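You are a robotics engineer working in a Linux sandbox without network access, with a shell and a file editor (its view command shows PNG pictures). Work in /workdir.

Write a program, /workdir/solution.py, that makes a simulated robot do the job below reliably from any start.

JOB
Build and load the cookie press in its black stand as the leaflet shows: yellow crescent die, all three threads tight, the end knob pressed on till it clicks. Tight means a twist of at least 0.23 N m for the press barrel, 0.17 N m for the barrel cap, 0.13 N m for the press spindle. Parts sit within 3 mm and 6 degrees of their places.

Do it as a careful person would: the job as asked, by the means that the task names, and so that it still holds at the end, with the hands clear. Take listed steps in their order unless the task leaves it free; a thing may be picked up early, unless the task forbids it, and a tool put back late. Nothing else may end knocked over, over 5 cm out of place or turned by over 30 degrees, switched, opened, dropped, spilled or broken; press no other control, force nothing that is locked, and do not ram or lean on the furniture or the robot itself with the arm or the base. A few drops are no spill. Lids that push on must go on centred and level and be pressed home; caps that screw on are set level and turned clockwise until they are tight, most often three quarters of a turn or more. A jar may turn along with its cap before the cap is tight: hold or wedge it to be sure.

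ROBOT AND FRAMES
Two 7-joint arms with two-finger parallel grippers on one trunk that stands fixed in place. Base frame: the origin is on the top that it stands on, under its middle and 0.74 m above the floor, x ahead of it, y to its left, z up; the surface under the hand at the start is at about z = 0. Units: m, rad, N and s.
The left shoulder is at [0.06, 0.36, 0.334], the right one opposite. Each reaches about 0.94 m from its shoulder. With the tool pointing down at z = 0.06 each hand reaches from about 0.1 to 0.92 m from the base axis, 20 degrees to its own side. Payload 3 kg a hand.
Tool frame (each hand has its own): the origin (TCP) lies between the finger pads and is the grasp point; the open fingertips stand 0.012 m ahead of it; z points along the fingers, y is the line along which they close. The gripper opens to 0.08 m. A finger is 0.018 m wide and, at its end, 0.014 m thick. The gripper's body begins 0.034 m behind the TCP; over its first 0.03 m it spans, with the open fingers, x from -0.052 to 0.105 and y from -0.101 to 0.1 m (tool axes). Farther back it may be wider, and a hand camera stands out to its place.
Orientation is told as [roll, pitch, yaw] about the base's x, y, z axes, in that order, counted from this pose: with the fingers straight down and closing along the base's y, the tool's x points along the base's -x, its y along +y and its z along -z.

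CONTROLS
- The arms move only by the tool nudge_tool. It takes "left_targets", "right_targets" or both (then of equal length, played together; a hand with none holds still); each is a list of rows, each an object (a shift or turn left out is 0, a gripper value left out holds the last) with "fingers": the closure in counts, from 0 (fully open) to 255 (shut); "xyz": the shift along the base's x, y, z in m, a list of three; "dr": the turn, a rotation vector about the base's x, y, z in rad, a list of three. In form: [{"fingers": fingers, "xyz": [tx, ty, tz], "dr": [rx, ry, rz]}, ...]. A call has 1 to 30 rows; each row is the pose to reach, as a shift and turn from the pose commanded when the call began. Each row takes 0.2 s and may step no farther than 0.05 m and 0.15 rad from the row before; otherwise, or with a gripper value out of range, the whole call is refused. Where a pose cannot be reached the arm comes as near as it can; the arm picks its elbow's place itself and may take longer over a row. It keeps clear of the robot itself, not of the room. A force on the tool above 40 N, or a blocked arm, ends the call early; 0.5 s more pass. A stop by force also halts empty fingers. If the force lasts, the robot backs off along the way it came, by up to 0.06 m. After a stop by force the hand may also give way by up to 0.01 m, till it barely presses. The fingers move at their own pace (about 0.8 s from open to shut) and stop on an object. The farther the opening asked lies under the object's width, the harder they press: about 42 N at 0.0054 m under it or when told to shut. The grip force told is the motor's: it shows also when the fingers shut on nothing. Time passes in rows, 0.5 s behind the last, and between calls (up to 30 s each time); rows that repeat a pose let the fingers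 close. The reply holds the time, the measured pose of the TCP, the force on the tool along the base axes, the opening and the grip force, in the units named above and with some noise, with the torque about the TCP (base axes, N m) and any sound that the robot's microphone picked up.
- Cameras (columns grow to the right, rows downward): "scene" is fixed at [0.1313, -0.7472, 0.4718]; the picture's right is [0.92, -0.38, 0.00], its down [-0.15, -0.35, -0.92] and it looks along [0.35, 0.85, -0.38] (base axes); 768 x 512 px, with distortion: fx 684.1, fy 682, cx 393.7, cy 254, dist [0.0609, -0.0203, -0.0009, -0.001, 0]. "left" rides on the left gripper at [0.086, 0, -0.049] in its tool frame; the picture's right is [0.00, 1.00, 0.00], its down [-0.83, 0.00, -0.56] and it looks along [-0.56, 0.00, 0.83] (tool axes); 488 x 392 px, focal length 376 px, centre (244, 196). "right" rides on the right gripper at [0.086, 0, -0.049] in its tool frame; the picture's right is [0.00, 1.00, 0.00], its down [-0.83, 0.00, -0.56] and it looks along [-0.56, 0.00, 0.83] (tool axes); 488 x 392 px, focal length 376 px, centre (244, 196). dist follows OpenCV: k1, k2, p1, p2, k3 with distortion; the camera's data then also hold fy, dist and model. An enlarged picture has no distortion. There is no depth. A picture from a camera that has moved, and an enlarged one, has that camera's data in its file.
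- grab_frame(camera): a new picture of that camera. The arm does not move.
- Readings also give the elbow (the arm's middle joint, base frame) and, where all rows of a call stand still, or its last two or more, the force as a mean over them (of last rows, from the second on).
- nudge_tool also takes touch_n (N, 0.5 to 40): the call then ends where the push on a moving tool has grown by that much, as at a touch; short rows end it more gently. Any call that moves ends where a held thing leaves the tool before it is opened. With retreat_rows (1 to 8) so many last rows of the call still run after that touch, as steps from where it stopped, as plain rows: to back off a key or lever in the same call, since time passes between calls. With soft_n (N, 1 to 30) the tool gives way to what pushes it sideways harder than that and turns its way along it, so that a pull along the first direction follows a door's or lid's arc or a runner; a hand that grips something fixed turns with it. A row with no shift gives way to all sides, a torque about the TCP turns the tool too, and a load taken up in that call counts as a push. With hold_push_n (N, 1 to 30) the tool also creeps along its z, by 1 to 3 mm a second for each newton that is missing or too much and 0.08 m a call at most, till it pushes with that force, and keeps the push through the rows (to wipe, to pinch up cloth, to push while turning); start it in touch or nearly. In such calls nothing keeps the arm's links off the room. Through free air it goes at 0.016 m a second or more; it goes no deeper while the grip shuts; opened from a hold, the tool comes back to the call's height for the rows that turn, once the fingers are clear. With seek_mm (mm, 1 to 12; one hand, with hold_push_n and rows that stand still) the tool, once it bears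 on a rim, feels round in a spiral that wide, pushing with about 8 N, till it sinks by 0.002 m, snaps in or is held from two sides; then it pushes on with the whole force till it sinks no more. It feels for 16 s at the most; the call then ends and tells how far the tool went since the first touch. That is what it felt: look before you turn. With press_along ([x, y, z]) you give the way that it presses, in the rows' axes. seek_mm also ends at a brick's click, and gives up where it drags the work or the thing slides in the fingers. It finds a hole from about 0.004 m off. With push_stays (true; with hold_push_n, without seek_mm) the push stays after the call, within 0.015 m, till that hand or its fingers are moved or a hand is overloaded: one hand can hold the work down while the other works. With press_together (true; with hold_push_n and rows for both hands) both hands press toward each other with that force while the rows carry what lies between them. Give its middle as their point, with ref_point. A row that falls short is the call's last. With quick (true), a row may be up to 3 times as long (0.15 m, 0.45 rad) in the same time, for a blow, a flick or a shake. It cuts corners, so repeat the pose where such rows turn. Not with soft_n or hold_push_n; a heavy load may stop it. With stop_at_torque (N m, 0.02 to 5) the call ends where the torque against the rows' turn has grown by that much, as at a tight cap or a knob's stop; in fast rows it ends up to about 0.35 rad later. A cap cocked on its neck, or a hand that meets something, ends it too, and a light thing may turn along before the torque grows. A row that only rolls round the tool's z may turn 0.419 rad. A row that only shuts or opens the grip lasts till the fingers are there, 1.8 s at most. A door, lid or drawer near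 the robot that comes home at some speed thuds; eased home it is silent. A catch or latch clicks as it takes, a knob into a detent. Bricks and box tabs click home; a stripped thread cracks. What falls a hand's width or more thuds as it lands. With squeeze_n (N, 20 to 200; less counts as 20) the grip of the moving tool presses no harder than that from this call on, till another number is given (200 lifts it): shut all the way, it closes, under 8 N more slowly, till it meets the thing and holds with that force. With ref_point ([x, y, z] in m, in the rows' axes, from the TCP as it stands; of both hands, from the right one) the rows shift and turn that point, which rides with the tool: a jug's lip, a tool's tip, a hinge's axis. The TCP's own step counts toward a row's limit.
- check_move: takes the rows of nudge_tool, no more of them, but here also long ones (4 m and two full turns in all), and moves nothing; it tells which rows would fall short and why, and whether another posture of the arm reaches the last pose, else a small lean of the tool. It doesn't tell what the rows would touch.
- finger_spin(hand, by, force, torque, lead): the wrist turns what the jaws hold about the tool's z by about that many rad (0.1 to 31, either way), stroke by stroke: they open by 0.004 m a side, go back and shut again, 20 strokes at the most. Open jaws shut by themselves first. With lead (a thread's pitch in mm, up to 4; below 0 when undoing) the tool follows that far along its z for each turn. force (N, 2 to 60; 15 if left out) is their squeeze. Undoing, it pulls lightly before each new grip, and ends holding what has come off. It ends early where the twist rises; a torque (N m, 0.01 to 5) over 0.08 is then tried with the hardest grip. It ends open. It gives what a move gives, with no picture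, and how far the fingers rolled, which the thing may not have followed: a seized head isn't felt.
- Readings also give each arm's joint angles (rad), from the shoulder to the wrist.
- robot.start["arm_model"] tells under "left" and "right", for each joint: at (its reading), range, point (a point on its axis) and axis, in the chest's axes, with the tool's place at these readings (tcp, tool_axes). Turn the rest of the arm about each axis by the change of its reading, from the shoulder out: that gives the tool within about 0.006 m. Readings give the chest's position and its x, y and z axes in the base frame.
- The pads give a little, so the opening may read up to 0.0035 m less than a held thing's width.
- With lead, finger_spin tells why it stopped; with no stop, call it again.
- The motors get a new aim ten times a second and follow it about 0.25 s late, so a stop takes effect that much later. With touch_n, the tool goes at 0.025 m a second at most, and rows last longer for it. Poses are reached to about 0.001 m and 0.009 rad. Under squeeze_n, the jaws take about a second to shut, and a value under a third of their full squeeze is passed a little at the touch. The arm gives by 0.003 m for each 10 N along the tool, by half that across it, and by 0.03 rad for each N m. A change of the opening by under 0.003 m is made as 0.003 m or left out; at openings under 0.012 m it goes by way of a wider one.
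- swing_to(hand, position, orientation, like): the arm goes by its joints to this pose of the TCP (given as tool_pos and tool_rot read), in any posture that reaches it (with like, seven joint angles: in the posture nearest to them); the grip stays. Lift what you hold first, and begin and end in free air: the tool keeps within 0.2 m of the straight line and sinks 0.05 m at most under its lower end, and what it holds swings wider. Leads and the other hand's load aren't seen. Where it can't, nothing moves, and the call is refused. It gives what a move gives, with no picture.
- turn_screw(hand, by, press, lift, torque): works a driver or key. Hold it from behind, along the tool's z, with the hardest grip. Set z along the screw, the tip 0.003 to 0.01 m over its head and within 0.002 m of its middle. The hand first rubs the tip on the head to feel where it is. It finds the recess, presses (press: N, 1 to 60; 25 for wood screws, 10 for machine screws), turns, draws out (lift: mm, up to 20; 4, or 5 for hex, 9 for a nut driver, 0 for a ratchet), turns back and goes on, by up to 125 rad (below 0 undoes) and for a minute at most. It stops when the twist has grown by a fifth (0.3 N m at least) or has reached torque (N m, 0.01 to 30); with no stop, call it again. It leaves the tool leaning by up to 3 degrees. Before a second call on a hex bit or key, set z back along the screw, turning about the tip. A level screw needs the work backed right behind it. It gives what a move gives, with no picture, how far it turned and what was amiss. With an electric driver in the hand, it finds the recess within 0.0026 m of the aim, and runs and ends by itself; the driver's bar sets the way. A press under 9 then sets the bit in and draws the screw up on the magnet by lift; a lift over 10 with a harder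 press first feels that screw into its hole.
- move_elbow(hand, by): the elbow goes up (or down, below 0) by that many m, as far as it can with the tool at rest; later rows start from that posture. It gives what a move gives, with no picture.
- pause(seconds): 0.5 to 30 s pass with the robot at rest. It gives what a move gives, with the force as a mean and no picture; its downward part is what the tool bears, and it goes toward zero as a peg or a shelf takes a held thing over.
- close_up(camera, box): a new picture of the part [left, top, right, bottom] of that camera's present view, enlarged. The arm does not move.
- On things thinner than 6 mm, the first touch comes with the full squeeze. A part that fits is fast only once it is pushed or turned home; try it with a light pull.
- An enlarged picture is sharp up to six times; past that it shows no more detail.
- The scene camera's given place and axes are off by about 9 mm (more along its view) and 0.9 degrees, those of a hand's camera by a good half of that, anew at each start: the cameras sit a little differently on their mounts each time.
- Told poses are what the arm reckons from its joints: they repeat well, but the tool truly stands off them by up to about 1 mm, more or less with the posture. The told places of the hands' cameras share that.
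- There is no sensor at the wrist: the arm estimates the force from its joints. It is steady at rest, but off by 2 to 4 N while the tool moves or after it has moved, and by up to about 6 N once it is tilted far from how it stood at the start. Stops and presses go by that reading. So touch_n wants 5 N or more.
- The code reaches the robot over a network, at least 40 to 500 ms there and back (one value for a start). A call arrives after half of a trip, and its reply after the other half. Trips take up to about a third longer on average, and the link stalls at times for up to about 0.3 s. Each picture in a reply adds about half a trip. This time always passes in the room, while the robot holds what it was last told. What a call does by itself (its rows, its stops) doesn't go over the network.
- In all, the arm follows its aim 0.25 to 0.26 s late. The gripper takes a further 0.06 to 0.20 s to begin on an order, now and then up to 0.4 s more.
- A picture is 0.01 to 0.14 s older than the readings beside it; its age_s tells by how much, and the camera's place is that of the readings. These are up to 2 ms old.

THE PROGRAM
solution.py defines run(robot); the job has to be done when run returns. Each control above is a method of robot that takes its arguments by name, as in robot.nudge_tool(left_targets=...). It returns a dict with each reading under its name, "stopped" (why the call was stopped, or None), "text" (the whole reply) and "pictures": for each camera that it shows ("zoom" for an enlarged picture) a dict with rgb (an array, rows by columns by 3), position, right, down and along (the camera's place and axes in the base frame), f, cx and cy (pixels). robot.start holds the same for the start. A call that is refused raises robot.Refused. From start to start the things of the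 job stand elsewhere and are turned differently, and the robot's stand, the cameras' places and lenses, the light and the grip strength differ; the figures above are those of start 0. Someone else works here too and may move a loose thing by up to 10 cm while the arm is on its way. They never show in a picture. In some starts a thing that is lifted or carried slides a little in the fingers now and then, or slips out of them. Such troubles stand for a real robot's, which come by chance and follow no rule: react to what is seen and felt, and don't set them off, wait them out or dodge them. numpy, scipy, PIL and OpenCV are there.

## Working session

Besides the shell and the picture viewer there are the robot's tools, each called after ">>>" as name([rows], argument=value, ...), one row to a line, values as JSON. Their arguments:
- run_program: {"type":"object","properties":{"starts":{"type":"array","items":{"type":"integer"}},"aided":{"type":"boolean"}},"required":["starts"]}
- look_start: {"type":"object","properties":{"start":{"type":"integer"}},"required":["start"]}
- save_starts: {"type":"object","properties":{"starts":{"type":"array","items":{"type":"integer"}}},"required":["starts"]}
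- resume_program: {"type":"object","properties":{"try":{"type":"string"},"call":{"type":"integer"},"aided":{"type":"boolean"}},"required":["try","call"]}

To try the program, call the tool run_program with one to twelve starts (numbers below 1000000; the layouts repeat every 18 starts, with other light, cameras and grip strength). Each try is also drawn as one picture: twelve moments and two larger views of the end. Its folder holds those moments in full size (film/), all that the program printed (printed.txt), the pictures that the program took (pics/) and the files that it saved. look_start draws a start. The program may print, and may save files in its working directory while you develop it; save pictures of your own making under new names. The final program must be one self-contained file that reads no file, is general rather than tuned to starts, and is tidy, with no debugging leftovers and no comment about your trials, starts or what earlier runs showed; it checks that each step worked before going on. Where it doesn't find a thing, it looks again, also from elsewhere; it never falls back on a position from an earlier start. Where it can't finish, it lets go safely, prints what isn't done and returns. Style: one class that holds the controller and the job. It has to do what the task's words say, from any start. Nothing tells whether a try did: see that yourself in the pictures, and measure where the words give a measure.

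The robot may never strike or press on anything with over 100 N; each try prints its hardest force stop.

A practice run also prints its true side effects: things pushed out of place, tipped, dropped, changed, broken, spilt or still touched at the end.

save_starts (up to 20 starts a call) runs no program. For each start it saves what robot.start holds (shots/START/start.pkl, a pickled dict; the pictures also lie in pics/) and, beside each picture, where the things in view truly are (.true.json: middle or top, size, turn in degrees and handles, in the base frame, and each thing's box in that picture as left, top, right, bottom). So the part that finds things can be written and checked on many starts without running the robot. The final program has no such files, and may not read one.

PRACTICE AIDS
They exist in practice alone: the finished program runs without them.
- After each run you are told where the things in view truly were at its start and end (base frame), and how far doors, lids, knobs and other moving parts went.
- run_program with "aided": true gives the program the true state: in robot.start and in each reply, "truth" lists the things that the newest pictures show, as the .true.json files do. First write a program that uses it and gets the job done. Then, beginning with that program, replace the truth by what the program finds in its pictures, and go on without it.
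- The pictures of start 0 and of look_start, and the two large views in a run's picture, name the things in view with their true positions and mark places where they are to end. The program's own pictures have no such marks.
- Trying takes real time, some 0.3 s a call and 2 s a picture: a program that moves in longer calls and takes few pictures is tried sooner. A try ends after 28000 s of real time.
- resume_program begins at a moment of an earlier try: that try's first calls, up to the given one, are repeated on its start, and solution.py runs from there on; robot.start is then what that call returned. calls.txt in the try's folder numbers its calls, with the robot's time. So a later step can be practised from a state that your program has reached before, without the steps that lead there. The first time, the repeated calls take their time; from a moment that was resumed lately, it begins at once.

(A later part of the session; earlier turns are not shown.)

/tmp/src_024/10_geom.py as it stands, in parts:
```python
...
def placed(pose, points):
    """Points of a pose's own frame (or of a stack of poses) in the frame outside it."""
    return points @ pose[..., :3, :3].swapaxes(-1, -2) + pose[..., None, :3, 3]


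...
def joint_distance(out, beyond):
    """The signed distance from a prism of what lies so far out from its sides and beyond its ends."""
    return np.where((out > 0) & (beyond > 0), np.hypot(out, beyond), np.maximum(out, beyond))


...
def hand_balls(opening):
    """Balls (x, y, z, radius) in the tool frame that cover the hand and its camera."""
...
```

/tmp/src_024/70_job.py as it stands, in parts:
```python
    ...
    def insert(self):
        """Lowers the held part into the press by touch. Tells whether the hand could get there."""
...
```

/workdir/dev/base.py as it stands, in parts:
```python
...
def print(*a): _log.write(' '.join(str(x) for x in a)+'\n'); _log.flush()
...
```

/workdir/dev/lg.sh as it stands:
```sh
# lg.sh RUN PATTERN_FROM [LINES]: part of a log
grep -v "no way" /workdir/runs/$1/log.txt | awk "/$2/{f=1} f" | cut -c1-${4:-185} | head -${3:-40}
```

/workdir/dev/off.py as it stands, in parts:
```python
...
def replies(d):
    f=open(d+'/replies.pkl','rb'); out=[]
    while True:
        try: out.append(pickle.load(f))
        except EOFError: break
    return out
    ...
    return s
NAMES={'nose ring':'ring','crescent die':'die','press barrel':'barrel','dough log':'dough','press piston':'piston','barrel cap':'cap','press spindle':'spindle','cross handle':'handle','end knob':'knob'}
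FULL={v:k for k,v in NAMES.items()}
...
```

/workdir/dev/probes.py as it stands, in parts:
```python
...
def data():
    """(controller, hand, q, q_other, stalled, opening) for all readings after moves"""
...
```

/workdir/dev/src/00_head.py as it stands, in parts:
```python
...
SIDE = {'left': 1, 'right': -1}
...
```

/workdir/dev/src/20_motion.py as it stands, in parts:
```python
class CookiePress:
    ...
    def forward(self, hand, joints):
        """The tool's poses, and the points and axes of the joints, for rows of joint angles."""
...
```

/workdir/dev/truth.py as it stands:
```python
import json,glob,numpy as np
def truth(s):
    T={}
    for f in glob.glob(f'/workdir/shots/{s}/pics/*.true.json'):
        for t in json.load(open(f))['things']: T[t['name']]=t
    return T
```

```bash
cd /workdir && cat > /tmp/f.py <<'E'
import sys; sys.path.insert(0,'/workdir/dev')
from probes import *
D=data(); rows=[]; seen=set()
for s,h,q,qo,why,op,run,i in D:
    key=(h,tuple(q.round(2)),round(qo[0],1))
    if key in seen or 'joint' in why: continue
    seen.add(key); o,=set(SIDE)-{h}; T,p,a=(x[0] for x in s.forward(h,q[None])); _,po,ao=(x[0] for x in s.forward(o,qo[None]))
    if T[2,3]>.3: continue
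    rows.append(dict(T=T,p=p,a=a,po=po,ao=ao,why=why,h=h,op=op,run=run,i=i))
print(len(rows),sum(bool(r['why']) for r in rows))
G=lambda k:np.array([r[k] for r in rows]); T,p,a,po,ao=(G(k) for k in('T','p','a','po','ao')); stall=np.array([bool(r['why']) for r in rows])
hb=hand_balls(.055); fingers=48
X0=dict(wrist=.055,bulge=.055,l7=.06,l7b=.06,cam=.029,fore=.055,dx=0,dy=0,r0=.095,h0=.14,r1=.075,L=.06,R=.065,off=.0,boff=.08,blen=.12,rb2=.04)
def seg(P,A,B):
    d=(B-A)[:,None]; t=np.clip(((P-A[:,None])*d).sum(-1)/(d*d).sum(-1),0,1); return np.linalg.norm(P-A[:,None]-t[...,None]*d,axis=-1)
def gaps(v):
    v=dict(zip(X0,v)); rad=hb[:,3].copy(); rad[-3:]=v['cam'],v['l7b'],v['l7']
    up=-a[:,4]*np.sign(((p[:,4]-p[:,3])*a[:,4]).sum(1))[:,None]
    extra=np.stack([p[:,4],p[:,4]+v['boff']*a[:,5],p[:,4]+v['boff']*a[:,5]+v['blen']*up,(p[:,3]+p[:,4])/2],1)
    P=np.concatenate([placed(T,hb[:,:3]),extra],1); rad=np.r_[rad,v['wrist'],v['bulge'],v['rb2'],v['fore']]
    out=[]
    for own,(b,ba) in enumerate(((po,ao),(p,a))):
        c=b[:,0,:2]+np.c_[np.full(len(b),v['dx']),v['dy']*np.sign(b[:,0,1])]
        low=joint_distance(np.linalg.norm(P[...,:2]-c[:,None],axis=-1)-v['r0'],P[...,2]-v['h0'])
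        col=joint_distance(np.linalg.norm(P[...,:2]-b[:,None,0,:2],axis=-1)-v['r1'],P[...,2]-.3)
        sh=seg(P,b[:,1]+(v['off']-v['L'])*ba[:,1],b[:,1]+(v['off']+v['L'])*ba[:,1])-v['R']
        g=np.stack([low,col,sh],1)-rad
        if own: g[:,2,-4:]=1; g[:,1,-4:]=1
        out.append(g)
    return np.concatenate(out,1)
def res(v):
    g=gaps(v).min((1,2)); return np.r_[np.where(stall,g,np.minimum(g,0))*1e3,(v-np.array(list(X0.values())))*100]
f=least_squares(res,np.array(list(X0.values()),float),loss='soft_l1',f_scale=2,x_scale=.01)
print(dict(zip(X0,f.x.round(3).tolist()))); g=gaps(f.x); m=g.min((1,2))
print('stall pct',np.percentile(m[stall]*1e3,[0,5,25,50,75,95,100]).round(1),'free min',np.sort(m[~stall])[:5])
import collections
names=['fing']*48+['palm']*18+['body']*10+['box','stalk','cam','l7b','l7','wrist','bulge','bulge2','fore']
C=collections.defaultdict(list)
for k in np.flatnonzero(stall):
    b,j=np.unravel_index(g[k].argmin(),g[k].shape); C[b,names[j]].append(round(m[k]*1e3))
for k in sorted(C): print(k,sorted(C[k]))
E
python3 /tmp/f.py
```

```text
1217 205
{'wrist': 0.055, 'bulge': 0.06, 'l7': 0.06, 'l7b': 0.072, 'cam': 0.029, 'fore': 0.055, 'dx': 0.005, 'dy': -0.006, 'r0': 0.091, 'h0': 0.149, 'r1': 0.064, 'L': 0.067, 'R': 0.072, 'off': 0.009, 'boff': 0.07, 'blen': 0.12, 'rb2': 0.04}
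stall pct [-11.6  -3.6  -1.3  -0.1   2.    7.   58.4] free min [-0.0018 -0.0015 -0.0014 -0.0013 -0.0013]
(np.int64(0), 'body') [-6, -3, -3, -3, -2, -2, -1, 0, 0, 0, 0, 0, 1, 2, 2, 2, 4, 4, 4, 4, 6, 7, 7]
(np.int64(0), 'box') [-7, -6, -4, -3, -3, -2, -2, -1, -1, 0, 1, 3, 4, 5, 6, 6]
(np.int64(0), 'cam') [-4, -4, -3, -3, -3, -2, -2, -1, -1, 0, 0, 0, 1, 2, 3, 3, 4, 4, 5, 6]
(np.int64(0), 'fing') [7, 7, 7, 17]
(np.int64(0), 'l7b') [-8, -1, -1, 0, 0, 6, 12]
(np.int64(0), 'palm') [-3, -3, -3, -3, -3, -2, -2, -2, -2, -2, -2, -2, -2, -1, -1, -1, -1, -1, -1, -1, -1, -1, -1, -1, -1, -1, -1, -1, -1, -1, -1, -1, -1, -1, -1, -1, -1, -1, -1, -1, -1, -1, -1, 0, 0, 0, 0, 0, 0, 0, 0, 0, 0, 0, 0, 0, 0, 0, 0, 0, 0, 0, 1, 1, 1, 1, 1, 1, 1, 1, 1, 1, 1, 1, 1, 2, 2, 2, 2, 2, 2, 2, 2, 2, 2, 2, 2, 2, 3, 3, 3, 4, 5, 6, 11, 16, 18]
(np.int64(1), 'cam') [-4, 0, 1]
(np.int64(1), 'palm') [-1, 3]
(np.int64(2), 'bulge') [-6, -3, -2, -2, -1, -1, 0, 1, 1, 2, 2, 2, 3, 5]
(np.int64(2), 'l7') [-12, -4, -2, 1, 1, 1, 14]
(np.int64(3), 'cam') [3, 58]
(np.int64(3), 'fing') [7, 7, 7]
(np.int64(3), 'palm') [-2, -2, -2, -2, -1, -1, 1]
```

```bash
cd /workdir
bash dev/lg.sh 025_start12 "study ring" 34 215 | grep -v "last look"; python3 - <<'E'
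import sys; sys.path.insert(0,'/workdir/dev')
from off import *
R=replies('runs/025_start12')
for i in range(192,206):
    n,k,r=R[i]
    if isinstance(r,str) or 'right_tool_pos' not in r: print(i,n); continue
    print(i,n,r['right_tool_pos'],r['right_tool_rot'],r['right_wrist_force'],r['right_ft_torque'],r['right_joint angles'],[(t['centre'],t['tilt']) for t in r.get('truth',[]) if t['name']=='press barrel'])
E
```

```text
  68  126 study ring mid [0.3158 0.1294 0.0175] t0.0 y117.6 true [0.316, 0.129, 0.018] t0 y178.0 share 0.61 (5s)
  70  134 approach right tool [0.3169 0.1300 0.0285 t10.0 y27.6] grip [2.4 0.0 20.8 | -9.9 0.0 90.0] direct True 
  79  144 pick open 0.0557 force 27.4 grip [1.8 0.0 20.9 | -10.1 -0.0 90.0] 
   !!! Trying again: the right arm was stopped on its way: stopped (right hand): the held thing left the tool; the commanded pose is now the measured one
 107  176 map_table 12 views; missing ['spindle']; leaflets ['[0.4280 0.1360 0.0000 t0.0 y8.0]', '[0.4860 0.7200 0.0000 t0.0 y0.0]'] (11s)
 116  207 study ring mid [0.3055 0.0874 0.017 ] t16.8 y-163.3 true [0.306, 0.088, 0.017] t17 y-163.0 share 0.64 (4s)
 118  217 approach right tool [0.3062 0.0906 0.0276 t16.8 y-71.1] grip [-0.0 0.0 21.0 | -0.0 -0.0 -90.0] direct True 
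 127  227 pick open 0.0554 force 27.5 grip [0.6 0.0 21.1 | -0.4 0.0 -90.3] 
 131  230 check_grip [0.6 -0.1 21.1 | -1.1 -0.0 -90.3] mid [0.2797 0.03   0.0337] true [0.28, 0.03, 0.034] t0 y-150.0 share 0.68 
 135  235 glide right goal [0.2795 0.0303 0.0231 t1.1 y-60.3] at [0.2795 0.0300 0.0270 t0.9 y-60.4] touch F[0.6, 1.1, 0.8] 
 142  245 study ring mid [0.2794 0.03   0.0158] t0.9 y-29.8 true [0.28, 0.03, 0.016] t0 y-150.0 share 0.61 (5s)
 148  262 study die mid [0.2101 0.2476 0.0177] t0.0 y-120.0 true [0.21, 0.247, 0.018] t0 y-94.0 share 0.78 
 150  268 approach right tool [0.2110 0.2467 0.0251 t10.0 y-45.0] grip [0.4 0.0 9.5 | -9.9 -0.0 -104.8] direct True 
 160  278 pick open 0.0431 force 26.6 grip [0.7 0.0 9.3 | -9.9 0.0 -104.8] 
 166  285 check_grip [0.8 0.1 9.2 | -10.3 -0.0 -104.8] mid [0.2797 0.0304 0.0399] true [0.28, 0.031, 0.04] t0 y-4.0 share 0.84 
 170  289 glide right goal [0.2802 0.0309 0.0409 t10.3 y44.9] at [0.2795 0.0311 0.0404 t10.5 y44.8]  F[-0.7, 0.9, -0.3] 
 177  300 study die mid [0.2786 0.0289 0.0106] t0.5 y0.0 true [0.279, 0.029, 0.011] t0 y-3.0 share 0.83 
 183  310 study barrel mid [0.3339 0.3471 0.0317] t94.1 y-177.7 true [0.334, 0.347, 0.032] t95 y165.0 share 0.39 (5s)
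 186  322 approach right tool [0.3323 0.3853 0.0359 t5.9 y92.3] grip [-84.7 -0.0 -7.9 | 56.4 0.0 90.0] direct False 
 195  331 pick open 0.0442 force 27.2 grip [-84.3 0.0 -7.2 | 56.5 0.0 90.0] 
 199  340 check_grip [-84.2 0.0 -8.7 | 56.3 0.0 90.0] mid [ 0.3086 -0.1735  0.0992] true [0.308, -0.173, 0.099] t9 y-45.0 share 0.30 
 200  342 glide right goal [0.3083 -0.1722 0.1106 t89.6 y150.0] at [0.3103 -0.1716 0.1266 t86.1 y96.0] ght hand): the force on the tool passed its limit at 48 N (the reading F[-0.3, 4.9, 1.0] 
   !!! Trying again: the right hand did not get to its place: stopped in row 2 (right hand): the force on the tool passed its limit at 48 N (the readings are from after the stop); the commanded pose is now the measu
 205  348 check_grip [-84.1 -0.0 -9.4 | 56.2 0.0 90.0] mid [ 0.4361 -0.1405  0.0911] true [0.435, -0.139, 0.091] t8 y-75.0 share 0.38 
 209  353 glide right goal [0.4363 -0.1405 0.0824 t89.3 y-60.0] at [0.4366 -0.1409 0.0884 t89.2 y-55.4] touch F[-1.6, 5.2, 3.3] 
 211  357 put_down done 
 221  381 study barrel mid [ 0.4387 -0.1451  0.0471] t0.0 y0.0 true [0.439, -0.145, 0.048] t0 y-75.0 share 0.41 (8s)
 223  392 approach left tool [0.4387 -0.1451 0.0801 t0.0 y-165.0] grip [0.0 0.0 80.0 | 0.0 0.0 15.0] direct True 
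 232  402 pick open 0.0459 force 27.6 grip [1.1 0.0 80.3 | -0.4 0.0 15.1] 
 236  406 check_grip [2.2 -0.2 80.0 | -1.2 0.1 15.1] mid [0.2792 0.0294 0.0855] true [0.279, 0.03, 0.086] t0 y-75.0 share 0.44 
 238  410 glide left goal [0.2801 0.0304 0.0955 t1.2 y-165.0] at [0.2803 0.0300 0.0996 t1.2 y-164.8] touch F[-0.8, 0.0, 1.8] 
 240  489 call [0.2778 0.0296 0.0988 t2.0 y14.5] stops so far: 1, the hardest at 48 N / fingers rolled: 19.443 / strokes: 8 / stopped: the twist at the wrist rose to the torque asked for 
192 nudge_tool [0.3321, 0.385, 0.036] [-0.002, 0.096, -1.522] [0.1, 0.8, 0.5] [-0.14, -0.18, -0.01] [0.932, 1.244, 0.511, 0.974, -0.541, 0.949, -3.356] [([0.334, 0.347, 0.033], 95)]
193 pause [0.3321, 0.385, 0.036] [-0.002, 0.096, -1.522] [0.1, 0.8, 0.4] [-0.14, -0.18, -0.01] [0.932, 1.244, 0.511, 0.974, -0.541, 0.949, -3.356] [([0.334, 0.347, 0.033], 95)]
194 nudge_tool [0.3331, 0.385, 0.0953] [-0.002, 0.096, -1.522] [-0.6, 1.3, -0.8] [-0.19, -0.19, -0.1] [0.904, 1.134, 0.541, 1.033, -0.525, 1.009, -3.351] [([0.335, 0.347, 0.092], 95)]
195 pause [0.3329, 0.3853, 0.0962] [-0.002, 0.096, -1.522] [-0.5, 0.8, -0.8] [-0.18, -0.14, -0.12] [0.904, 1.133, 0.541, 1.033, -0.525, 1.011, -3.351] [([0.335, 0.347, 0.093], 95)]
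196 swing_to [0.3303, -0.0004, 0.3805] [0.0, 0.004, 1.004] [0.7, 1.1, -0.4] [-0.26, -0.01, -0.06] [0.867, -0.328, 0.054, 2.295, 0.017, 1.178, -0.093] [([0.351, 0.032, 0.379], 98)]
197 swing_to [0.3085, -0.1731, 0.1372] [-0.808, 1.557, -1.333] [0.3, 4.9, 3.7] [-0.43, -0.08, 0.72] [0.056, 0.524, 0.103, 2.318, 0.682, 1.766, 0.239] [([0.308, -0.173, 0.099], 9)]
198 pause [0.3085, -0.173, 0.1372] [-0.799, 1.557, -1.325] [0.4, 5.1, 3.8] [-0.44, -0.08, 0.74] [0.056, 0.524, 0.103, 2.318, 0.682, 1.766, 0.239] [([0.308, -0.173, 0.099], 9)]
199 close_up
200 nudge_tool [0.3103, -0.1716, 0.1266] [-0.944, 1.454, -1.466] [-0.3, 4.9, 1.0] [-0.05, -0.1, 0.68] [0.084, 0.518, 0.089, 2.323, 0.681, 1.71, 0.319] [([0.31, -0.175, 0.088], 13)]
201 pause [0.3102, -0.1716, 0.1265] [-0.942, 1.454, -1.464] [-0.5, 4.4, 3.2] [-0.41, -0.1, 0.71] [0.084, 0.518, 0.089, 2.321, 0.681, 1.71, 0.319] [([0.31, -0.175, 0.088], 13)]
202 nudge_tool [0.3094, -0.1714, 0.1854] [-0.932, 1.457, -1.452] [-0.1, 4.8, -0.7] [0.0, -0.02, 0.69] [0.072, 0.356, 0.094, 2.374, 0.695, 1.806, 0.377] [([0.309, -0.175, 0.147], 13)]
203 swing_to [0.436, -0.1408, 0.1281] [-3.13, 1.557, 2.11] [-1.3, 5.2, 1.1] [-0.03, -0.1, 0.17] [-0.087, 0.627, 0.145, 2.183, 1.08, 1.67, 0.337] [([0.435, -0.139, 0.09], 8)]
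204 pause [0.4362, -0.1407, 0.1291] [-3.126, 1.558, 2.116] [-1.3, 5.2, 0.8] [-0.01, -0.06, 0.17] [-0.087, 0.625, 0.145, 2.182, 1.079, 1.672, 0.339] [([0.435, -0.139, 0.091], 8)]
205 close_up
```

```bash
cd /workdir; ls; ls dev dev/src dev/exp; wc -l dev/src/*; cat dev/build.sh; cat dev/src/00_head* dev/src/05_const* dev/src/10_geom*
```

```text
dev
m.png
m0.png
m1.png
m2.png
pics
runs
shots
solution.py
start0
dev:
am.py
base.py
build.sh
cache
cal1.py
close.py
dims.py
ed.py
exp
kin.py
leaf.py
lg.sh
mont.py
moved.py
off.py
old
probes.py
refus.py
rep.py
show.sh
slides.py
src
stat.py
stops.py
surv.py
sweep.py
track.py
truth.py

dev/exp:
cases.py
collect.py
log.py
probe.py
survey1.py
trace.py

dev/src:
00_head.py
05_const.py
10_geom.py
20_motion.py
30_vision.py
35_fit.py
40_map.py
50_look.py
60_grasp.py
70_job.py
   26 dev/src/00_head.py
   58 dev/src/05_const.py
  196 dev/src/10_geom.py
  249 dev/src/20_motion.py
   83 dev/src/30_vision.py
   77 dev/src/35_fit.py
  172 dev/src/40_map.py
  104 dev/src/50_look.py
  256 dev/src/60_grasp.py
  144 dev/src/70_job.py
 1365 total
cd /workdir; cat dev/src/*.py $@ > solution.py; python3 -c "import ast;ast.parse(open('solution.py').read())"
"""Builds and loads the cookie press in its stand.

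The hand cameras are calibrated on the screws of the stand and map the table. Each part is
then found by fitting its shape to the edges in the pictures, stood upright if need be, taken
from above and set on the press by touch. Poses are 4x4 matrices in the base frame.
"""
import contextlib
import functools
import itertools

import cv2
import numpy as np
from scipy import ndimage
from scipy.linalg import block_diag
from scipy.optimize import least_squares
from scipy.spatial.transform import Rotation

SIDE = {'left': 1, 'right': -1}
DOWN = np.diag([-1., 1., -1., 1.])  # the tool with its fingers straight down
LENS = np.array([.086, 0, -.049])  # the hand camera in the tool frame
LENS_LEAN = .598  # the angle between the fingers and that camera's line of sight
EYE = np.array([[0, -np.cos(LENS_LEAN), -np.sin(LENS_LEAN), 0], [1, 0, 0, 0],
                [0, -np.sin(LENS_LEAN), np.cos(LENS_LEAN), 0], [0, 0, 0, 1]])  # its axes
VIEW, FOCAL = np.array([488, 392]), 376  # its picture's size and focal length in pixels
FULL_OPENING = .08
SCREWS = np.array([(x, y, .0075) for x in (.035, -.035) for y in (.035, -.035)])  # on the stand

# A part's frame lies in the middle of its underside, with z up as it sits in the press.
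# solid, holes: its prisms, each (bottom, top, half width, sides); 0 sides mean round, a box has two half widths.
# tilts: the ways in which it may rest. grips: where on its axis to take it, and its width there; best first.
# slant: how far off its axis the fingers may point when it goes into the press.
# entry, rest, seat: its height as it meets the press, when it has gone in, and when it is home.
# A part without a rest goes in farther than the fingers can follow, and is let go over the rim.
# sunk: lower down in the press, none of it shows clearly.
# twist: the torque to which it is tightened. play: how far off the axis it may sit, if it is a loose fit.
PARTS = {
    'ring': dict(solid=[(.0007, .0198, .0277, 6)], holes=[(.0007, .0033, .0168, 0), (.0033, .0198, .0243, 0)],
                 colour='red', tilts=(0, .35, 1.57, 2.8, 3.14), grips=[(.014, .0555), (.01, .0555)],
                 slant=.3, entry=.012, rest=.006, seat=.006),
    'die': dict(solid=[(0, .004, .022, 0)], holes=[], reversible=True,
                colour='yellow', tilts=(0, .35), grips=[(.0025, .044)],
                slant=.3, entry=.026, seat=.009),
    'barrel': dict(solid=[(0, .094, .023, 0), (.017, .0267, .0262, 0)], holes=[(0, .094, .0215, 0)], clear=True,
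                   colour='glass', tilts=(0, 1.63, 3.14),
                   grips=[(.073, .046), (.06, .046), (.047, .046), (.086, .046), (.022, .0524), (.006, .046)],
                   slant=0, entry=.026, rest=.0195, seat=.013, sunk=.028, twist=.55),
    'dough': dict(solid=[(.001, .051, .017, 0)], holes=[], reversible=True, soft=True,
                  colour='yellow', tilts=(0, .3, 1.57), grips=[(.037, .0343), (.028, .0343)],
                  slant=.3, entry=.108, seat=.013, sunk=.058, play=.005),
    'piston': dict(solid=[(.001, .011, .019, 0), (.011, .039, .0075, 0)], holes=[],
                   colour='pale', tilts=(0, .35, 1.95), grips=[(.032, .0145)],
                   slant=.3, entry=.108, seat=.065, sunk=.058),
    'cap': dict(solid=[(.0005, .0155, .028, 0), (.0155, .03, .011, 0)], holes=[(.0005, .012, .0235, 0), (.012, .03, .0063, 0)],
                colour='red', tilts=(0, .35, 1.57, 2.5, 3.14), grips=[(.011, .056), (.007, .056)],
                slant=0, entry=.107, rest=.103, seat=.096, twist=.42),
    'spindle': dict(solid=[(0, .076, .005, 0), (.076, .085, .0112, 0), (.085, .099, .006, 6), (.099, .1085, .004, 0)], holes=[],
                    colour='steel', tilts=(0, 1.5), grips=[(.078, .0225)],
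                    slant=1.6, entry=.126, rest=.114, seat=.105, twist=.3),
    'handle': dict(solid=[(.0005, .014, (.0445, .006), 4), (.0005, .014, .0142, 0)], holes=[(.0005, .014, .0063, 6)], reversible=True,
                   colour='black', tilts=(0, .45, 1.57), grips=[(.007, .028), (.0115, .028)],
                   slant=.3, entry=.215, rest=.191, seat=.191),
    'knob': dict(solid=[(0, .013, .01, 0), (.005, .016, .008, 0)], holes=[(0, .002, .0043, 0)],
                 colour='red', tilts=(0, .5, 1.57, 3.14), grips=[(.009, .02), (.011, .02), (.005, .02)],
                 slant=1.4, entry=.215, rest=.2065, seat=.2055),
}
COLOURS = ['red', 'yellow', 'black', 'pale', 'steel', 'glass']
TRUNK = [(0, 1.2, .05, 0), (0, .1, (.07, .09), 4)]
ARM_BASE = [(0, .36, .09, 0)]
STAND = [(0, .0075, (.042, .042), 4), (0, .012, .035, 0)]
HOLDER = [(0, .03, .013, 0)]  # the wooden one that the spindle stands in
BOARD = .008  # its thickness
LEAFLET = [(0, .31, (.09, .218), 4)]  # a leaning block that takes in a leaflet and its prop
LEAFLET_LEAN = .524
CELL, LEVEL = .002, .004  # the table's map: the width of its cells and the step between its levels
GRID_CORNER, GRID = np.array([-.06, -.7, 0]), (390, 800)
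TOPS = np.r_[BOARD:.05:.004, .05:.2:.012]  # the heights that the map tells apart for clutter
SURVEY = {  # where the cameras go to see the table: x, y, z and their lean
    'right': [(.36, -.4, .58, 0), (.24, -.32, .52, 0), (.18, -.24, .5, .5),
              (.36, -.16, .58, 0), (.24, -.08, .52, 0), (.28, 0, .6, .45)],
    'left': [(.36, .56, .58, 0), (.28, .48, .6, .45), (.24, .4, .52, 0),
             (.36, .32, .58, 0), (.18, .24, .5, .5), (.24, .16, .52, 0)],
}
PARKED = np.array([.1, -.3, -1, 2, -.3, 1.2, -.8])  # an arm's joints when it is out of the way
PLAY, TIGHT_PLAY = .014, .0075  # how much wider than a part the fingers open, as a rule and where room is short


def frame(place=(0, 0, 0), turn=(0, 0, 0)):
    """The pose at a place, turned by a rotation vector."""
    pose = np.eye(4)
    pose[:3, :3] = cv2.Rodrigues(np.array(turn, float))[0]
    pose[:3, 3] = place
    return pose


def rise(height):
    return frame((0, 0, height))


def spin(angle):
    return frame(turn=(0, 0, angle))


def pitch(angle):
    return frame(turn=(0, angle, 0))


def placed(pose, points):
    """Points of a pose's own frame (or of a stack of poses) in the frame outside it."""
    return points @ pose[..., :3, :3].swapaxes(-1, -2) + pose[..., None, :3, 3]


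def turn_between(start, goal):
    return Rotation.from_matrix(goal[..., :3, :3] @ start[..., :3, :3].swapaxes(-1, -2)).as_rotvec()


def joint_distance(out, beyond):
    """The signed distance from a prism of what lies so far out from its sides and beyond its ends."""
    return np.where((out > 0) & (beyond > 0), np.hypot(out, beyond), np.maximum(out, beyond))


def prism_distance(prism, points):
    """The signed distance of points from a prism, given in the prism's own frame."""
    bottom, top, across, sides = prism
    x, y = np.abs(points[..., 0]), np.abs(points[..., 1])
    if sides == 4:
        out = np.maximum(x - across[0], y - across[1])
    elif sides == 6:
        out = np.maximum(x, x / 2 + y * .866) - across
    else:
        out = np.hypot(x, y) - across
    return joint_distance(out, np.maximum(bottom - points[..., 2], points[..., 2] - top))


def distance(prisms, pose, points):
    """The signed distance of points from a body of prisms at a pose."""
    inside = (points - pose[:3, 3]) @ pose[:3, :3]
    return np.min([prism_distance(prism, inside) for prism in prisms], axis=0)


def finger_corners(opening):
    """Points on the edges of the two fingers in the tool frame."""
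    return np.array([[(x, side * (opening / 2 + y), z) for x in (-.009, 0, .009)
                      for z, thick in ((.012, .014), (0, .016), (-.012, .022), (-.024, .027))
                      for y in (0, thick)] for side in (-1, 1)])


def hand_balls(opening):
    """Balls (x, y, z, radius) in the tool frame that cover the hand and its camera."""
    fingers = np.pad(finger_corners(opening).reshape(-1, 3), ((0, 0), (0, 1)))
    palm = [(x, y, -.042, .011) for x in (-.014, .014) for y in np.linspace(-.095, .095, 9)]
    body = [(0, y, z, .03) for y in np.linspace(-.078, .078, 5) for z in (-.064, -.085)]
    rest = [(-.04, 0, -.064, .025), (.05, 0, -.078, .018), (.085, 0, -.067, .029),
            (0, 0, -.145, .068), (0, 0, -.207, .065)]
    return np.concatenate([fingers, palm, body, rest])


def view_pose(target, away, lean, yaw):
    """The tool pose whose camera looks at a target from so far away, leaning off the vertical."""
    tool = spin(yaw) @ pitch(LENS_LEAN - lean) @ DOWN
    sight = np.array([np.sin(lean) * np.cos(yaw), np.sin(lean) * np.sin(yaw), -np.cos(lean)])
    return frame(target - away * sight - tool[:3, :3] @ LENS) @ tool


def prism_edges(prism, eye, spacing):
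    """Points along the edges of a prism, and their directions. A round one has its outline from an eye."""
    bottom, top, across, sides = prism
    if sides == 4:
        corners = np.array([(1, 1), (-1, 1), (-1, -1), (1, -1)]) * across
    else:
        count = sides or int(2 * np.pi * across / spacing) + 4
        angles = (np.arange(count) + .5) * 2 * np.pi / count
        corners = np.c_[np.cos(angles), np.sin(angles)] * across / np.cos(np.pi / count)
    uprights = corners
    if not sides:
        angles = np.arctan2(eye[1], eye[0]) + np.arccos(across / max(np.hypot(*eye[:2]), across)) * np.array([-1, 1])
        uprights = np.c_[np.cos(angles), np.sin(angles)] * across
    starts = np.concatenate([np.c_[corners, np.full(len(corners), z)] for z in (bottom, top)]
                            + [np.c_[uprights, np.full(len(uprights), bottom)]])
    rim = np.c_[np.roll(corners, -1, 0) - corners, np.zeros(len(corners))]
    runs = np.concatenate([rim, rim, np.tile([0, 0, top - bottom], (len(uprights), 1))])
    lengths = np.linalg.norm(runs, axis=1)
    counts = np.maximum(np.int32(lengths / spacing), 1)
    edge = np.repeat(np.arange(len(runs)), counts)
    along = (np.arange(len(edge)) - (np.cumsum(counts) - counts)[edge] + .5) / counts[edge]
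    return starts[edge] + runs[edge] * along[:, None], (runs / lengths[:, None])[edge]


def visible_edges(shape, eye, spacing):
    """The points and directions of a shape's edges that an eye sees, all in the shape's frame."""
    edges = ([prism_edges(prism, eye, spacing) for prism in shape['solid']]
             + [prism_edges(hole, eye, spacing * min(hole[2] / .012, 1)) for hole in shape['holes']])
    points, directions = (np.concatenate(column) for column in zip(*edges))
    sight = (eye - points) / np.linalg.norm(eye - points, axis=1, keepdims=True)
    rays = points + sight * np.r_[0, .0005, .0015:.058:.0028][:, None, None]
    depth = depth_in(shape, rays)
    seen = ((depth.min(0) > -.0001) | shape.get('clear', False)) & (np.abs(depth[0]) < .0001)
    return points[seen], directions[seen]


def height_of(shape):
    return max(prism[1] for prism in shape['solid'])


def corners_of(prisms, spacing=.006):
    """Points on the edges of a body's prisms."""
    return np.concatenate([prism_edges(prism, np.array([1., 0, 0]), spacing)[0] for prism in prisms])


def depth_in(shape, points):
    """The signed distance of points from a shape with its holes, in the shape's frame."""
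    return np.max([distance(shape['solid'], np.eye(4), points)]
                  + [-prism_distance(hole, points) for hole in shape['holes']], axis=0)


@functools.cache
def templates(name):
    """The ways in which a part may rest: poses over the origin, and the map's entries that speak for each.

    An entry is a layer of the map, a level and a shift in cells. There are three sets for each pose:
    the edges, the part's own colour, and the surroundings, which should not have that colour.
    """
    shape = PARTS[name]
    corners = corners_of(shape['solid'])
    spacing = len(corners) * .006 / 110
    cloud = np.random.default_rng(0).uniform(corners.min(0), corners.max(0), (4000, 3))
    inner = cloud[depth_in(dict(shape, holes=[]) if name == 'barrel' else shape, cloud) < -.0006][:30]
    colour = 4 + COLOURS.index(shape['colour'])
    found = []
    for tilt in shape['tilts']:
        tipped = frame(turn=(tilt, 0, 0)) @ spin(np.pi / 6 * (shape['solid'][0][3] == 6)) @ rise(-height_of(shape) / 2)
        tipped = rise(-placed(tipped, corners)[:, 2].min()) @ tipped
        points, directions = visible_edges(shape, (np.array([0, 0, 3]) - tipped[:3, 3]) @ tipped[:3, :3], spacing)
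        points, directions = placed(tipped, points), directions @ tipped[:3, :3].T
        points, directions = (column[np.abs(directions[:, 2]) < .8] for column in (points, directions))
        normals = np.cross(directions, (0, 0, 1))
        beside = np.r_[points + .006 * normals, points - .006 * normals]
        plumb = beside + np.arange(-.11, .11, .003)[:, None, None] * (0, 0, 1)
        outer = beside[distance(shape['solid'], tipped, plumb).min(0) > .003]
        alike = np.sin(tilt) < .1 and not shape['solid'][0][3]
        for yaw in np.linspace(0, 2 * np.pi, 1 if alike else int(800 * np.abs(points[:, :2]).max()) + 4, endpoint=False):
            layers = np.round((np.arctan2(normals[:, 1], normals[:, 0]) + yaw) * 4 / np.pi) % 4
            sets = []
            for layer, places in ((layers, points), (colour, placed(tipped, inner)), (-1, outer[::len(outer) // 24 + 1])):
                cells = np.round(placed(spin(yaw), places)[:, (2, 0, 1)] / (LEVEL, CELL, CELL))
                sets.append(np.int32(np.c_[np.broadcast_to(layer, len(cells)), cells]))
            found.append((spin(yaw) @ tipped, sets))
    return found


def middle_of(name, pose):
    return placed(pose, np.array([[0, 0, height_of(PARTS[name]) / 2]]))[0]


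def underside_of(name, pose):
    return placed(pose, corners_of(PARTS[name]['solid']))[:, 2].min()


def tilt_of(pose):
    return np.arccos(np.clip(pose[..., 2, 2], -1, 1))


def reversed_pose(name, pose):
    """A part's pose, turned end for end about its middle."""
    return pose @ rise(height_of(PARTS[name])) @ frame(turn=(np.pi, 0, 0))


def part_balls(name, grip):
    """Balls in the tool frame on the edges of a part that is held at a pose."""
    return np.pad(placed(grip, corners_of(PARTS[name]['solid'], .015)), ((0, 0), (0, 1)))


def yaw_of(pose):
    return np.arctan2(pose[1, 0], pose[0, 0])


def centred(name, grip):
    """A part's pose in the tool once the fingers have closed on it: its axis lies midway between them."""
    axis = grip[:3, 2] * (1, 0, 1)
    grip = frame(turn=np.cross(grip[:3, 2], axis / np.linalg.norm(axis))) @ grip
    return frame((0, -grip[1, 3], 0)) @ grip
```

```bash
cd /workdir; cat dev/src/20_motion*
```

```text
class CookiePress:
    """The controller of both arms, and the job."""

    def __init__(self, robot):
        self.robot = robot
        self.now = robot.start
        self.chest = np.array(robot.start['chest position'])
        self.arm = {hand: {key: np.array(value, float) for key, value in model.items()}
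                    for hand, model in robot.start['arm_model'].items()}
        for arm in self.arm.values():
            arm['range'][5, 0] = .25  # folded farther, the hand would come too near the forearm
        self.mount = {hand: np.eye(4) for hand in SIDE}  # corrections of the cameras' told poses
        self.fixtures = [(TRUNK, np.eye(4))] + [(ARM_BASE, frame((*arm['point'][0, :2], 0)))
                                                for arm in self.arm.values()]
        self.wall = max(.54, *(self.tool(hand)[0, 3] for hand in SIDE)) + .07  # no hand goes farther ahead
        self.stand = None
        self.leaflets = []  # the poses of their feet
        self.clutter = None  # for each cell of the map and each height, how far off the nearest clutter is
        self.spots = []  # free, level places
        self.where = {}  # the pose of each part that stands somewhere
        self.done = []  # the parts that are home
        self.held = None  # the hand that holds a part, the part's name and its pose in the tool
        self.width = None  # that of the held part between the fingers
        self.fastened = False  # whether the part in work was felt to tighten or heard to click
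        self.tried = []  # the tool's poses as it took, pushed or put down that part
        self.misses = 0  # how many grasps in a row ran into something
        self.surveys = 0  # how often the table has been looked over

    # Readings and plain moves

    def call(self, control, **arguments):
        self.now = getattr(self.robot, control)(**arguments)
        return self.now

    def joints(self, hand):
        return np.array(self.now[hand + '_joint angles'])

    def tool(self, hand):
        turn = Rotation.from_euler('xyz', self.now[hand + '_tool_rot']).as_rotvec()
        return frame(self.now[hand + '_tool_pos'], turn) @ DOWN

    def glide(self, hand, goal, step=.015, **options):
        """Moves the tool straight to a pose. Returns why it was stopped, if it was."""
        start = self.tool(hand)
        shift, turn = goal[:3, 3] - start[:3, 3], turn_between(start, goal)
        count = int(np.clip(max(np.linalg.norm(shift) / step, np.linalg.norm(turn) / .1) + 1, 1, 30))
        rows = [{'xyz': list(shift * part), 'dr': list(turn * part)}
                for part in np.arange(1, count + 1) / count]
        return self.call('nudge_tool', **{hand + '_targets': rows}, **options)['stopped']

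    def settle(self, hand, goal):
        """Moves the tool through free air to a pose, and takes up what it falls short by."""
        for _ in range(3):
            stopped = self.glide(hand, goal)
            tool = self.tool(hand)
            miss = max(np.linalg.norm((goal - tool)[:3, 3]), .08 * np.linalg.norm(turn_between(tool, goal)))
            if stopped or miss < .0008:
                break
        if stopped or miss > .003:
            raise RuntimeError(f'the {hand} hand did not get to its place: {stopped or "it fell short"}')

    def open_to(self, hand, opening, **options):
        counts = int(round(255 * (1 - np.clip(opening / FULL_OPENING, 0, 1))))
        self.call('nudge_tool', **{hand + '_targets': [{'fingers': counts}] * 3}, **options)

    # Kinematics and free space

    def forward(self, hand, joints):
        """The tool's poses, and the points and axes of the joints, for rows of joint angles."""
        arm = self.arm[hand]
        link = np.tile(frame(self.chest), (len(joints), 1, 1))
        points, axes = [], []
        for angles, point, axis in zip((joints - arm['at']).T, arm['point'], arm['axis']):
            points.append(placed(link, point[None])[:, 0])
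            axes.append(link[:, :3, :3] @ axis)
            link[:, :3, :3] = link[:, :3, :3] @ Rotation.from_rotvec(np.outer(angles, axis)).as_matrix()
            link[:, :3, 3] = points[-1] - link[:, :3, :3] @ point
        tool = frame(arm['tcp'], Rotation.from_matrix(arm['tool_axes'].T).as_rotvec())
        return link @ tool, np.stack(points, 1), np.stack(axes, 1)

    def inverse(self, hand, goals, joints, ease=.3):
        """Joint angles for tool poses, from first guesses, and a cost: inf where out of reach."""
        low, high = self.arm[hand]['range'].T
        for left in range(40, -1, -1):
            tools, points, axes = self.forward(hand, joints)
            miss = np.c_[goals[:, :3, 3] - tools[:, :3, 3], .3 * turn_between(tools, goals)]
            rates = np.concatenate([np.cross(axes, tools[:, None, :3, 3] - points), .3 * axes], 2)
            grade = rates.swapaxes(1, 2) @ rates
            outward = (2 * joints - low - high) / (high - low)
            drift = -ease * (outward ** 7 + outward * [0, 0, .5, 0, .3, 0, 0]) * (left > 8)
            wanted = miss - np.einsum('nji,nj->ni', rates, drift)
            step = drift + (rates @ np.linalg.solve(grade + 3e-4 * np.eye(6), wanted[..., None]))[..., 0]
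            step /= np.maximum(1, np.abs(step).max(1, keepdims=True) / .4)
            joints = np.clip(joints + step, low + .04, high - .04)
        slack = np.minimum(joints - low, high - joints)
        stiffest = np.sqrt(np.abs(np.linalg.eigvalsh(grade)[:, 0]))
        cost = (np.maximum(0, 1 - slack / .45).sum(1) * 3 + np.maximum(0, 1 - stiffest / .07) * 6
                + .4 * np.abs(joints[:, 2]) + .3 * np.abs(joints[:, 4]))
        return joints, np.where(np.linalg.norm(miss, axis=1) < .001, cost, np.inf)

    def gap(self, points, without=()):
        """How far points are from the nearest thing, leaving out the parts named."""
        bodies = self.fixtures + [(PARTS[name]['solid'], pose) for name, pose in self.where.items()
                                  if name not in without]
        gaps = [distance(prisms, pose, points) for prisms, pose in bodies]
        gaps += [points[..., 2], self.wall - points[..., 0]]
        if self.clutter is None:  # nothing is known of the table yet, so keep well above it
            gaps.append(points[..., 2] - np.clip(points[..., 0] - .26, .13, .28))
        else:
            cells = np.clip(np.int32((points - GRID_CORNER)[..., :2] / CELL + .5), 0, np.array(GRID) - 1)
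            gaps.append(joint_distance(self.clutter[cells[..., 0], cells[..., 1]], points[..., 2:] - TOPS).min(-1))
        return np.min(gaps, axis=0)

    def balls(self, hand):
        """The balls that cover a hand as it is now, with what it holds."""
        balls = hand_balls(self.now[hand + '_opening'])
        if self.held and self.held[0] == hand:
            balls = np.r_[balls, part_balls(*self.held[1:])]
        return balls

    def hand_gap(self, tools, balls, without=()):
        return (self.gap(placed(tools, balls[:, :3]), without) - balls[:, 3]).min(-1)

    def arm_line(self, hand, joints):
        """Points along an arm: three across its shoulder, five down its forearm, the wrist's bulge and the palm."""
        tools, points, axes = self.forward(hand, joints)
        shoulder = points[:, 1:2] + np.linspace(-.07, .07, 3)[:, None] * axes[:, 1:2]
        forearm = points[:, 3:4] + np.linspace(0, 1, 5)[:, None] * (points[:, 4:5] - points[:, 3:4])
        bulge = points[:, 4:5] + .08 * axes[:, 5:6]
        return np.concatenate([shoulder, forearm, bulge, placed(tools, np.array([[0, 0, -.07]]))], 1)

    def arm_gap(self, hand, joints, parked=True):
        """How much room the forearm has to spare from the nearest thing, and the arm from the other arm."""
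        other, = set(SIDE) - {hand}
        ours = self.arm_line(hand, joints)[:, 3:]
        theirs = self.arm_line(other, (PARKED if parked else self.joints(other))[None])
        apart = np.linalg.norm(np.delete(ours, 5, 1)[:, :, None] - np.delete(theirs, 8, 1), axis=-1)
        return np.minimum((self.gap(ours[:, :-1]) - [.085, .09, .09, .085, .07, .062]).min(1),
                          (apart - np.repeat([.2, .24], [3, 6])).min((1, 2)))

    def postures(self, hand, goals):
        """The best free posture for each tool pose, and its cost: inf where there is none."""
        goals, now = np.array(goals), self.joints(hand)
        arm = self.arm[hand]
        seeds = np.tile([now] + [[0, .2, elbow, 2, 0, 1, roll] for elbow, roll in
                                 ((0, -2.4), (0, .8), (.9, -.8), (-.9, -.8))], (len(goals), 1, 1))
        wrists = placed(goals, np.array([[0, 0, -.2]]))[:, 0] - arm['point'][0]
        seeds[:, 1:, 0] = (np.arctan2(wrists[:, 1], wrists[:, 0]) * arm['axis'][0, 2])[:, None]
        joints, cost = self.inverse(hand, np.repeat(goals, 5, 0), seeds.reshape(-1, 7))
        cost += np.abs(joints - now) @ [.4, .4, .3, .3, .3, .3, .15]
        room = self.arm_gap(hand, joints)
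        cost += np.where(room < .01, np.inf, 150 * np.maximum(.03 - room, 0))
        best = cost.reshape(-1, 5).argmin(1) + 5 * np.arange(len(goals))
        return joints[best], cost[best]

    def route(self, hand, goal):
        """Postures between which the joints can go straight, from now to a goal; None if blocked."""
        ends, balls = np.array([self.joints(hand), goal]), self.balls(hand)
        tools = self.forward(hand, ends)[0]
        nodes = [ends]
        for shift in ((0, 0, .04), (0, 0, .09), (0, 0, .16), (0, 0, .26), (-.07, 0, .06)):
            shifted, cost = self.inverse(hand, frame(shift) @ tools, ends, ease=0)
            nodes.append(shifted[np.isfinite(cost)])
        over = [frame((.33, y * SIDE[hand], .38)) @ spin(yaw) @ DOWN for y in (0, .3) for yaw in (-1, 1)]
        high, cost = self.postures(hand, over)
        nodes = np.concatenate(nodes + [high[np.isfinite(cost)]])

        def room(path):
            """The room to spare in each posture, and where over the table the hand's balls are."""
            poses = self.forward(hand, path)[0]
            return (np.minimum(self.hand_gap(poses, balls) - .012, self.arm_gap(hand, path, parked=False)),
                    placed(poses, balls[::7, :3])[..., :2])

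        room_at_ends, at_ends = room(ends)

        @functools.cache
        def free(a, b):
            spare, places = room(np.linspace(nodes[a], nodes[b], int(np.abs(nodes[b] - nodes[a]).max() / .025) + 4))
            away = np.linalg.norm(places[:, None] - at_ends, axis=-1).max(-1)
            as_tight = room_at_ends - .001 + .3 * np.maximum(away - .05, 0)  # only near an end that is tight itself
            return (spare >= np.minimum(as_tight.min(1), 0)).all()

        ways = [(0, *via, 1) for count in range(4)
                for via in itertools.permutations(range(2, len(nodes)), count)]
        ways.sort(key=lambda way: np.linalg.norm(np.diff(nodes[list(way)], axis=0), axis=1).sum() + .5 * len(way))
        for way in ways:
            if all(free(a, b) for a, b in zip(way, way[1:])):
                return nodes[list(way[1:])]
        return None

    def swing(self, hand, joints):
        """Goes straight in the joints to a posture, in as many hops as keep the tool near a line."""
        path = np.linspace(self.joints(hand), joints, 11)
        tools = self.forward(hand, path)[0]
        places = tools[:, :3, 3]
        strays = np.linalg.norm(places - np.linspace(places[0], places[-1], 11), axis=1).max()
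        if strays > .15 or min(places[0, 2], places[-1, 2]) - places[:, 2].min() > .03:
            self.swing(hand, path[5])
            return self.swing(hand, joints)
        angles = Rotation.from_matrix((tools[-1] @ DOWN)[:3, :3]).as_euler('xyz')
        stopped = self.call('swing_to', hand=hand, position=list(places[-1]), orientation=list(angles),
                            like=list(joints))['stopped']
        if stopped:
            raise RuntimeError(f'the {hand} arm was stopped on its way: {stopped}')

    def travel(self, hand, joints):
        """Takes an arm through free air to a posture. Tells whether there was a way."""
        way = self.route(hand, joints)
        if way is None:
            return False
        try:
            for posture in way:
                self.swing(hand, posture)
        except self.robot.Refused:
            return False
        return True

    def withdraw(self, hand):
        """Takes a hand 6 cm back along its fingers, or with a load straight up; the other way if that one is blocked."""
        tool, balls = self.tool(hand), hand_balls(self.now[hand + '_opening'])
        ways = [[tool @ rise(-far), rise(far) @ tool] for far in (.015, .03, .06)]
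        room = self.hand_gap(np.array(ways), balls).min(0) - min(self.hand_gap(tool, balls), 0)
        way = int(bool(self.held))
        if room[way] < -.001:
            way = np.argmax(room)
        if room[way] > -.003:
            self.glide(hand, ways[-1][way], step=.008)

    def park(self, hand):
        """Takes an arm up and out to its own side, unless it is there."""
        if np.abs(self.joints(hand) - PARKED).max() > .25 and not self.travel(hand, PARKED):
            raise RuntimeError(f'the {hand} arm finds no way aside')

    def reach(self, goals, extra=0, hands=tuple(SIDE)):
        """Takes a hand to the cheapest tool pose that it can get to. Returns the hand and the pose's index, or None."""
        choices = []
        for hand in hands:
            free = np.flatnonzero(self.hand_gap(np.array(goals), self.balls(hand)) > .006)
            if len(free):
                joints, cost = self.postures(hand, np.array(goals)[free])
                choices += zip(cost + np.broadcast_to(extra, len(goals))[free], itertools.repeat(hand), free, joints)
        for cost, hand, index, joints in sorted(choices, key=lambda choice: choice[0])[:8]:
            if np.isfinite(cost):
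                self.park(*set(SIDE) - {hand})
                if self.travel(hand, joints):
                    return hand, index
        return None
```

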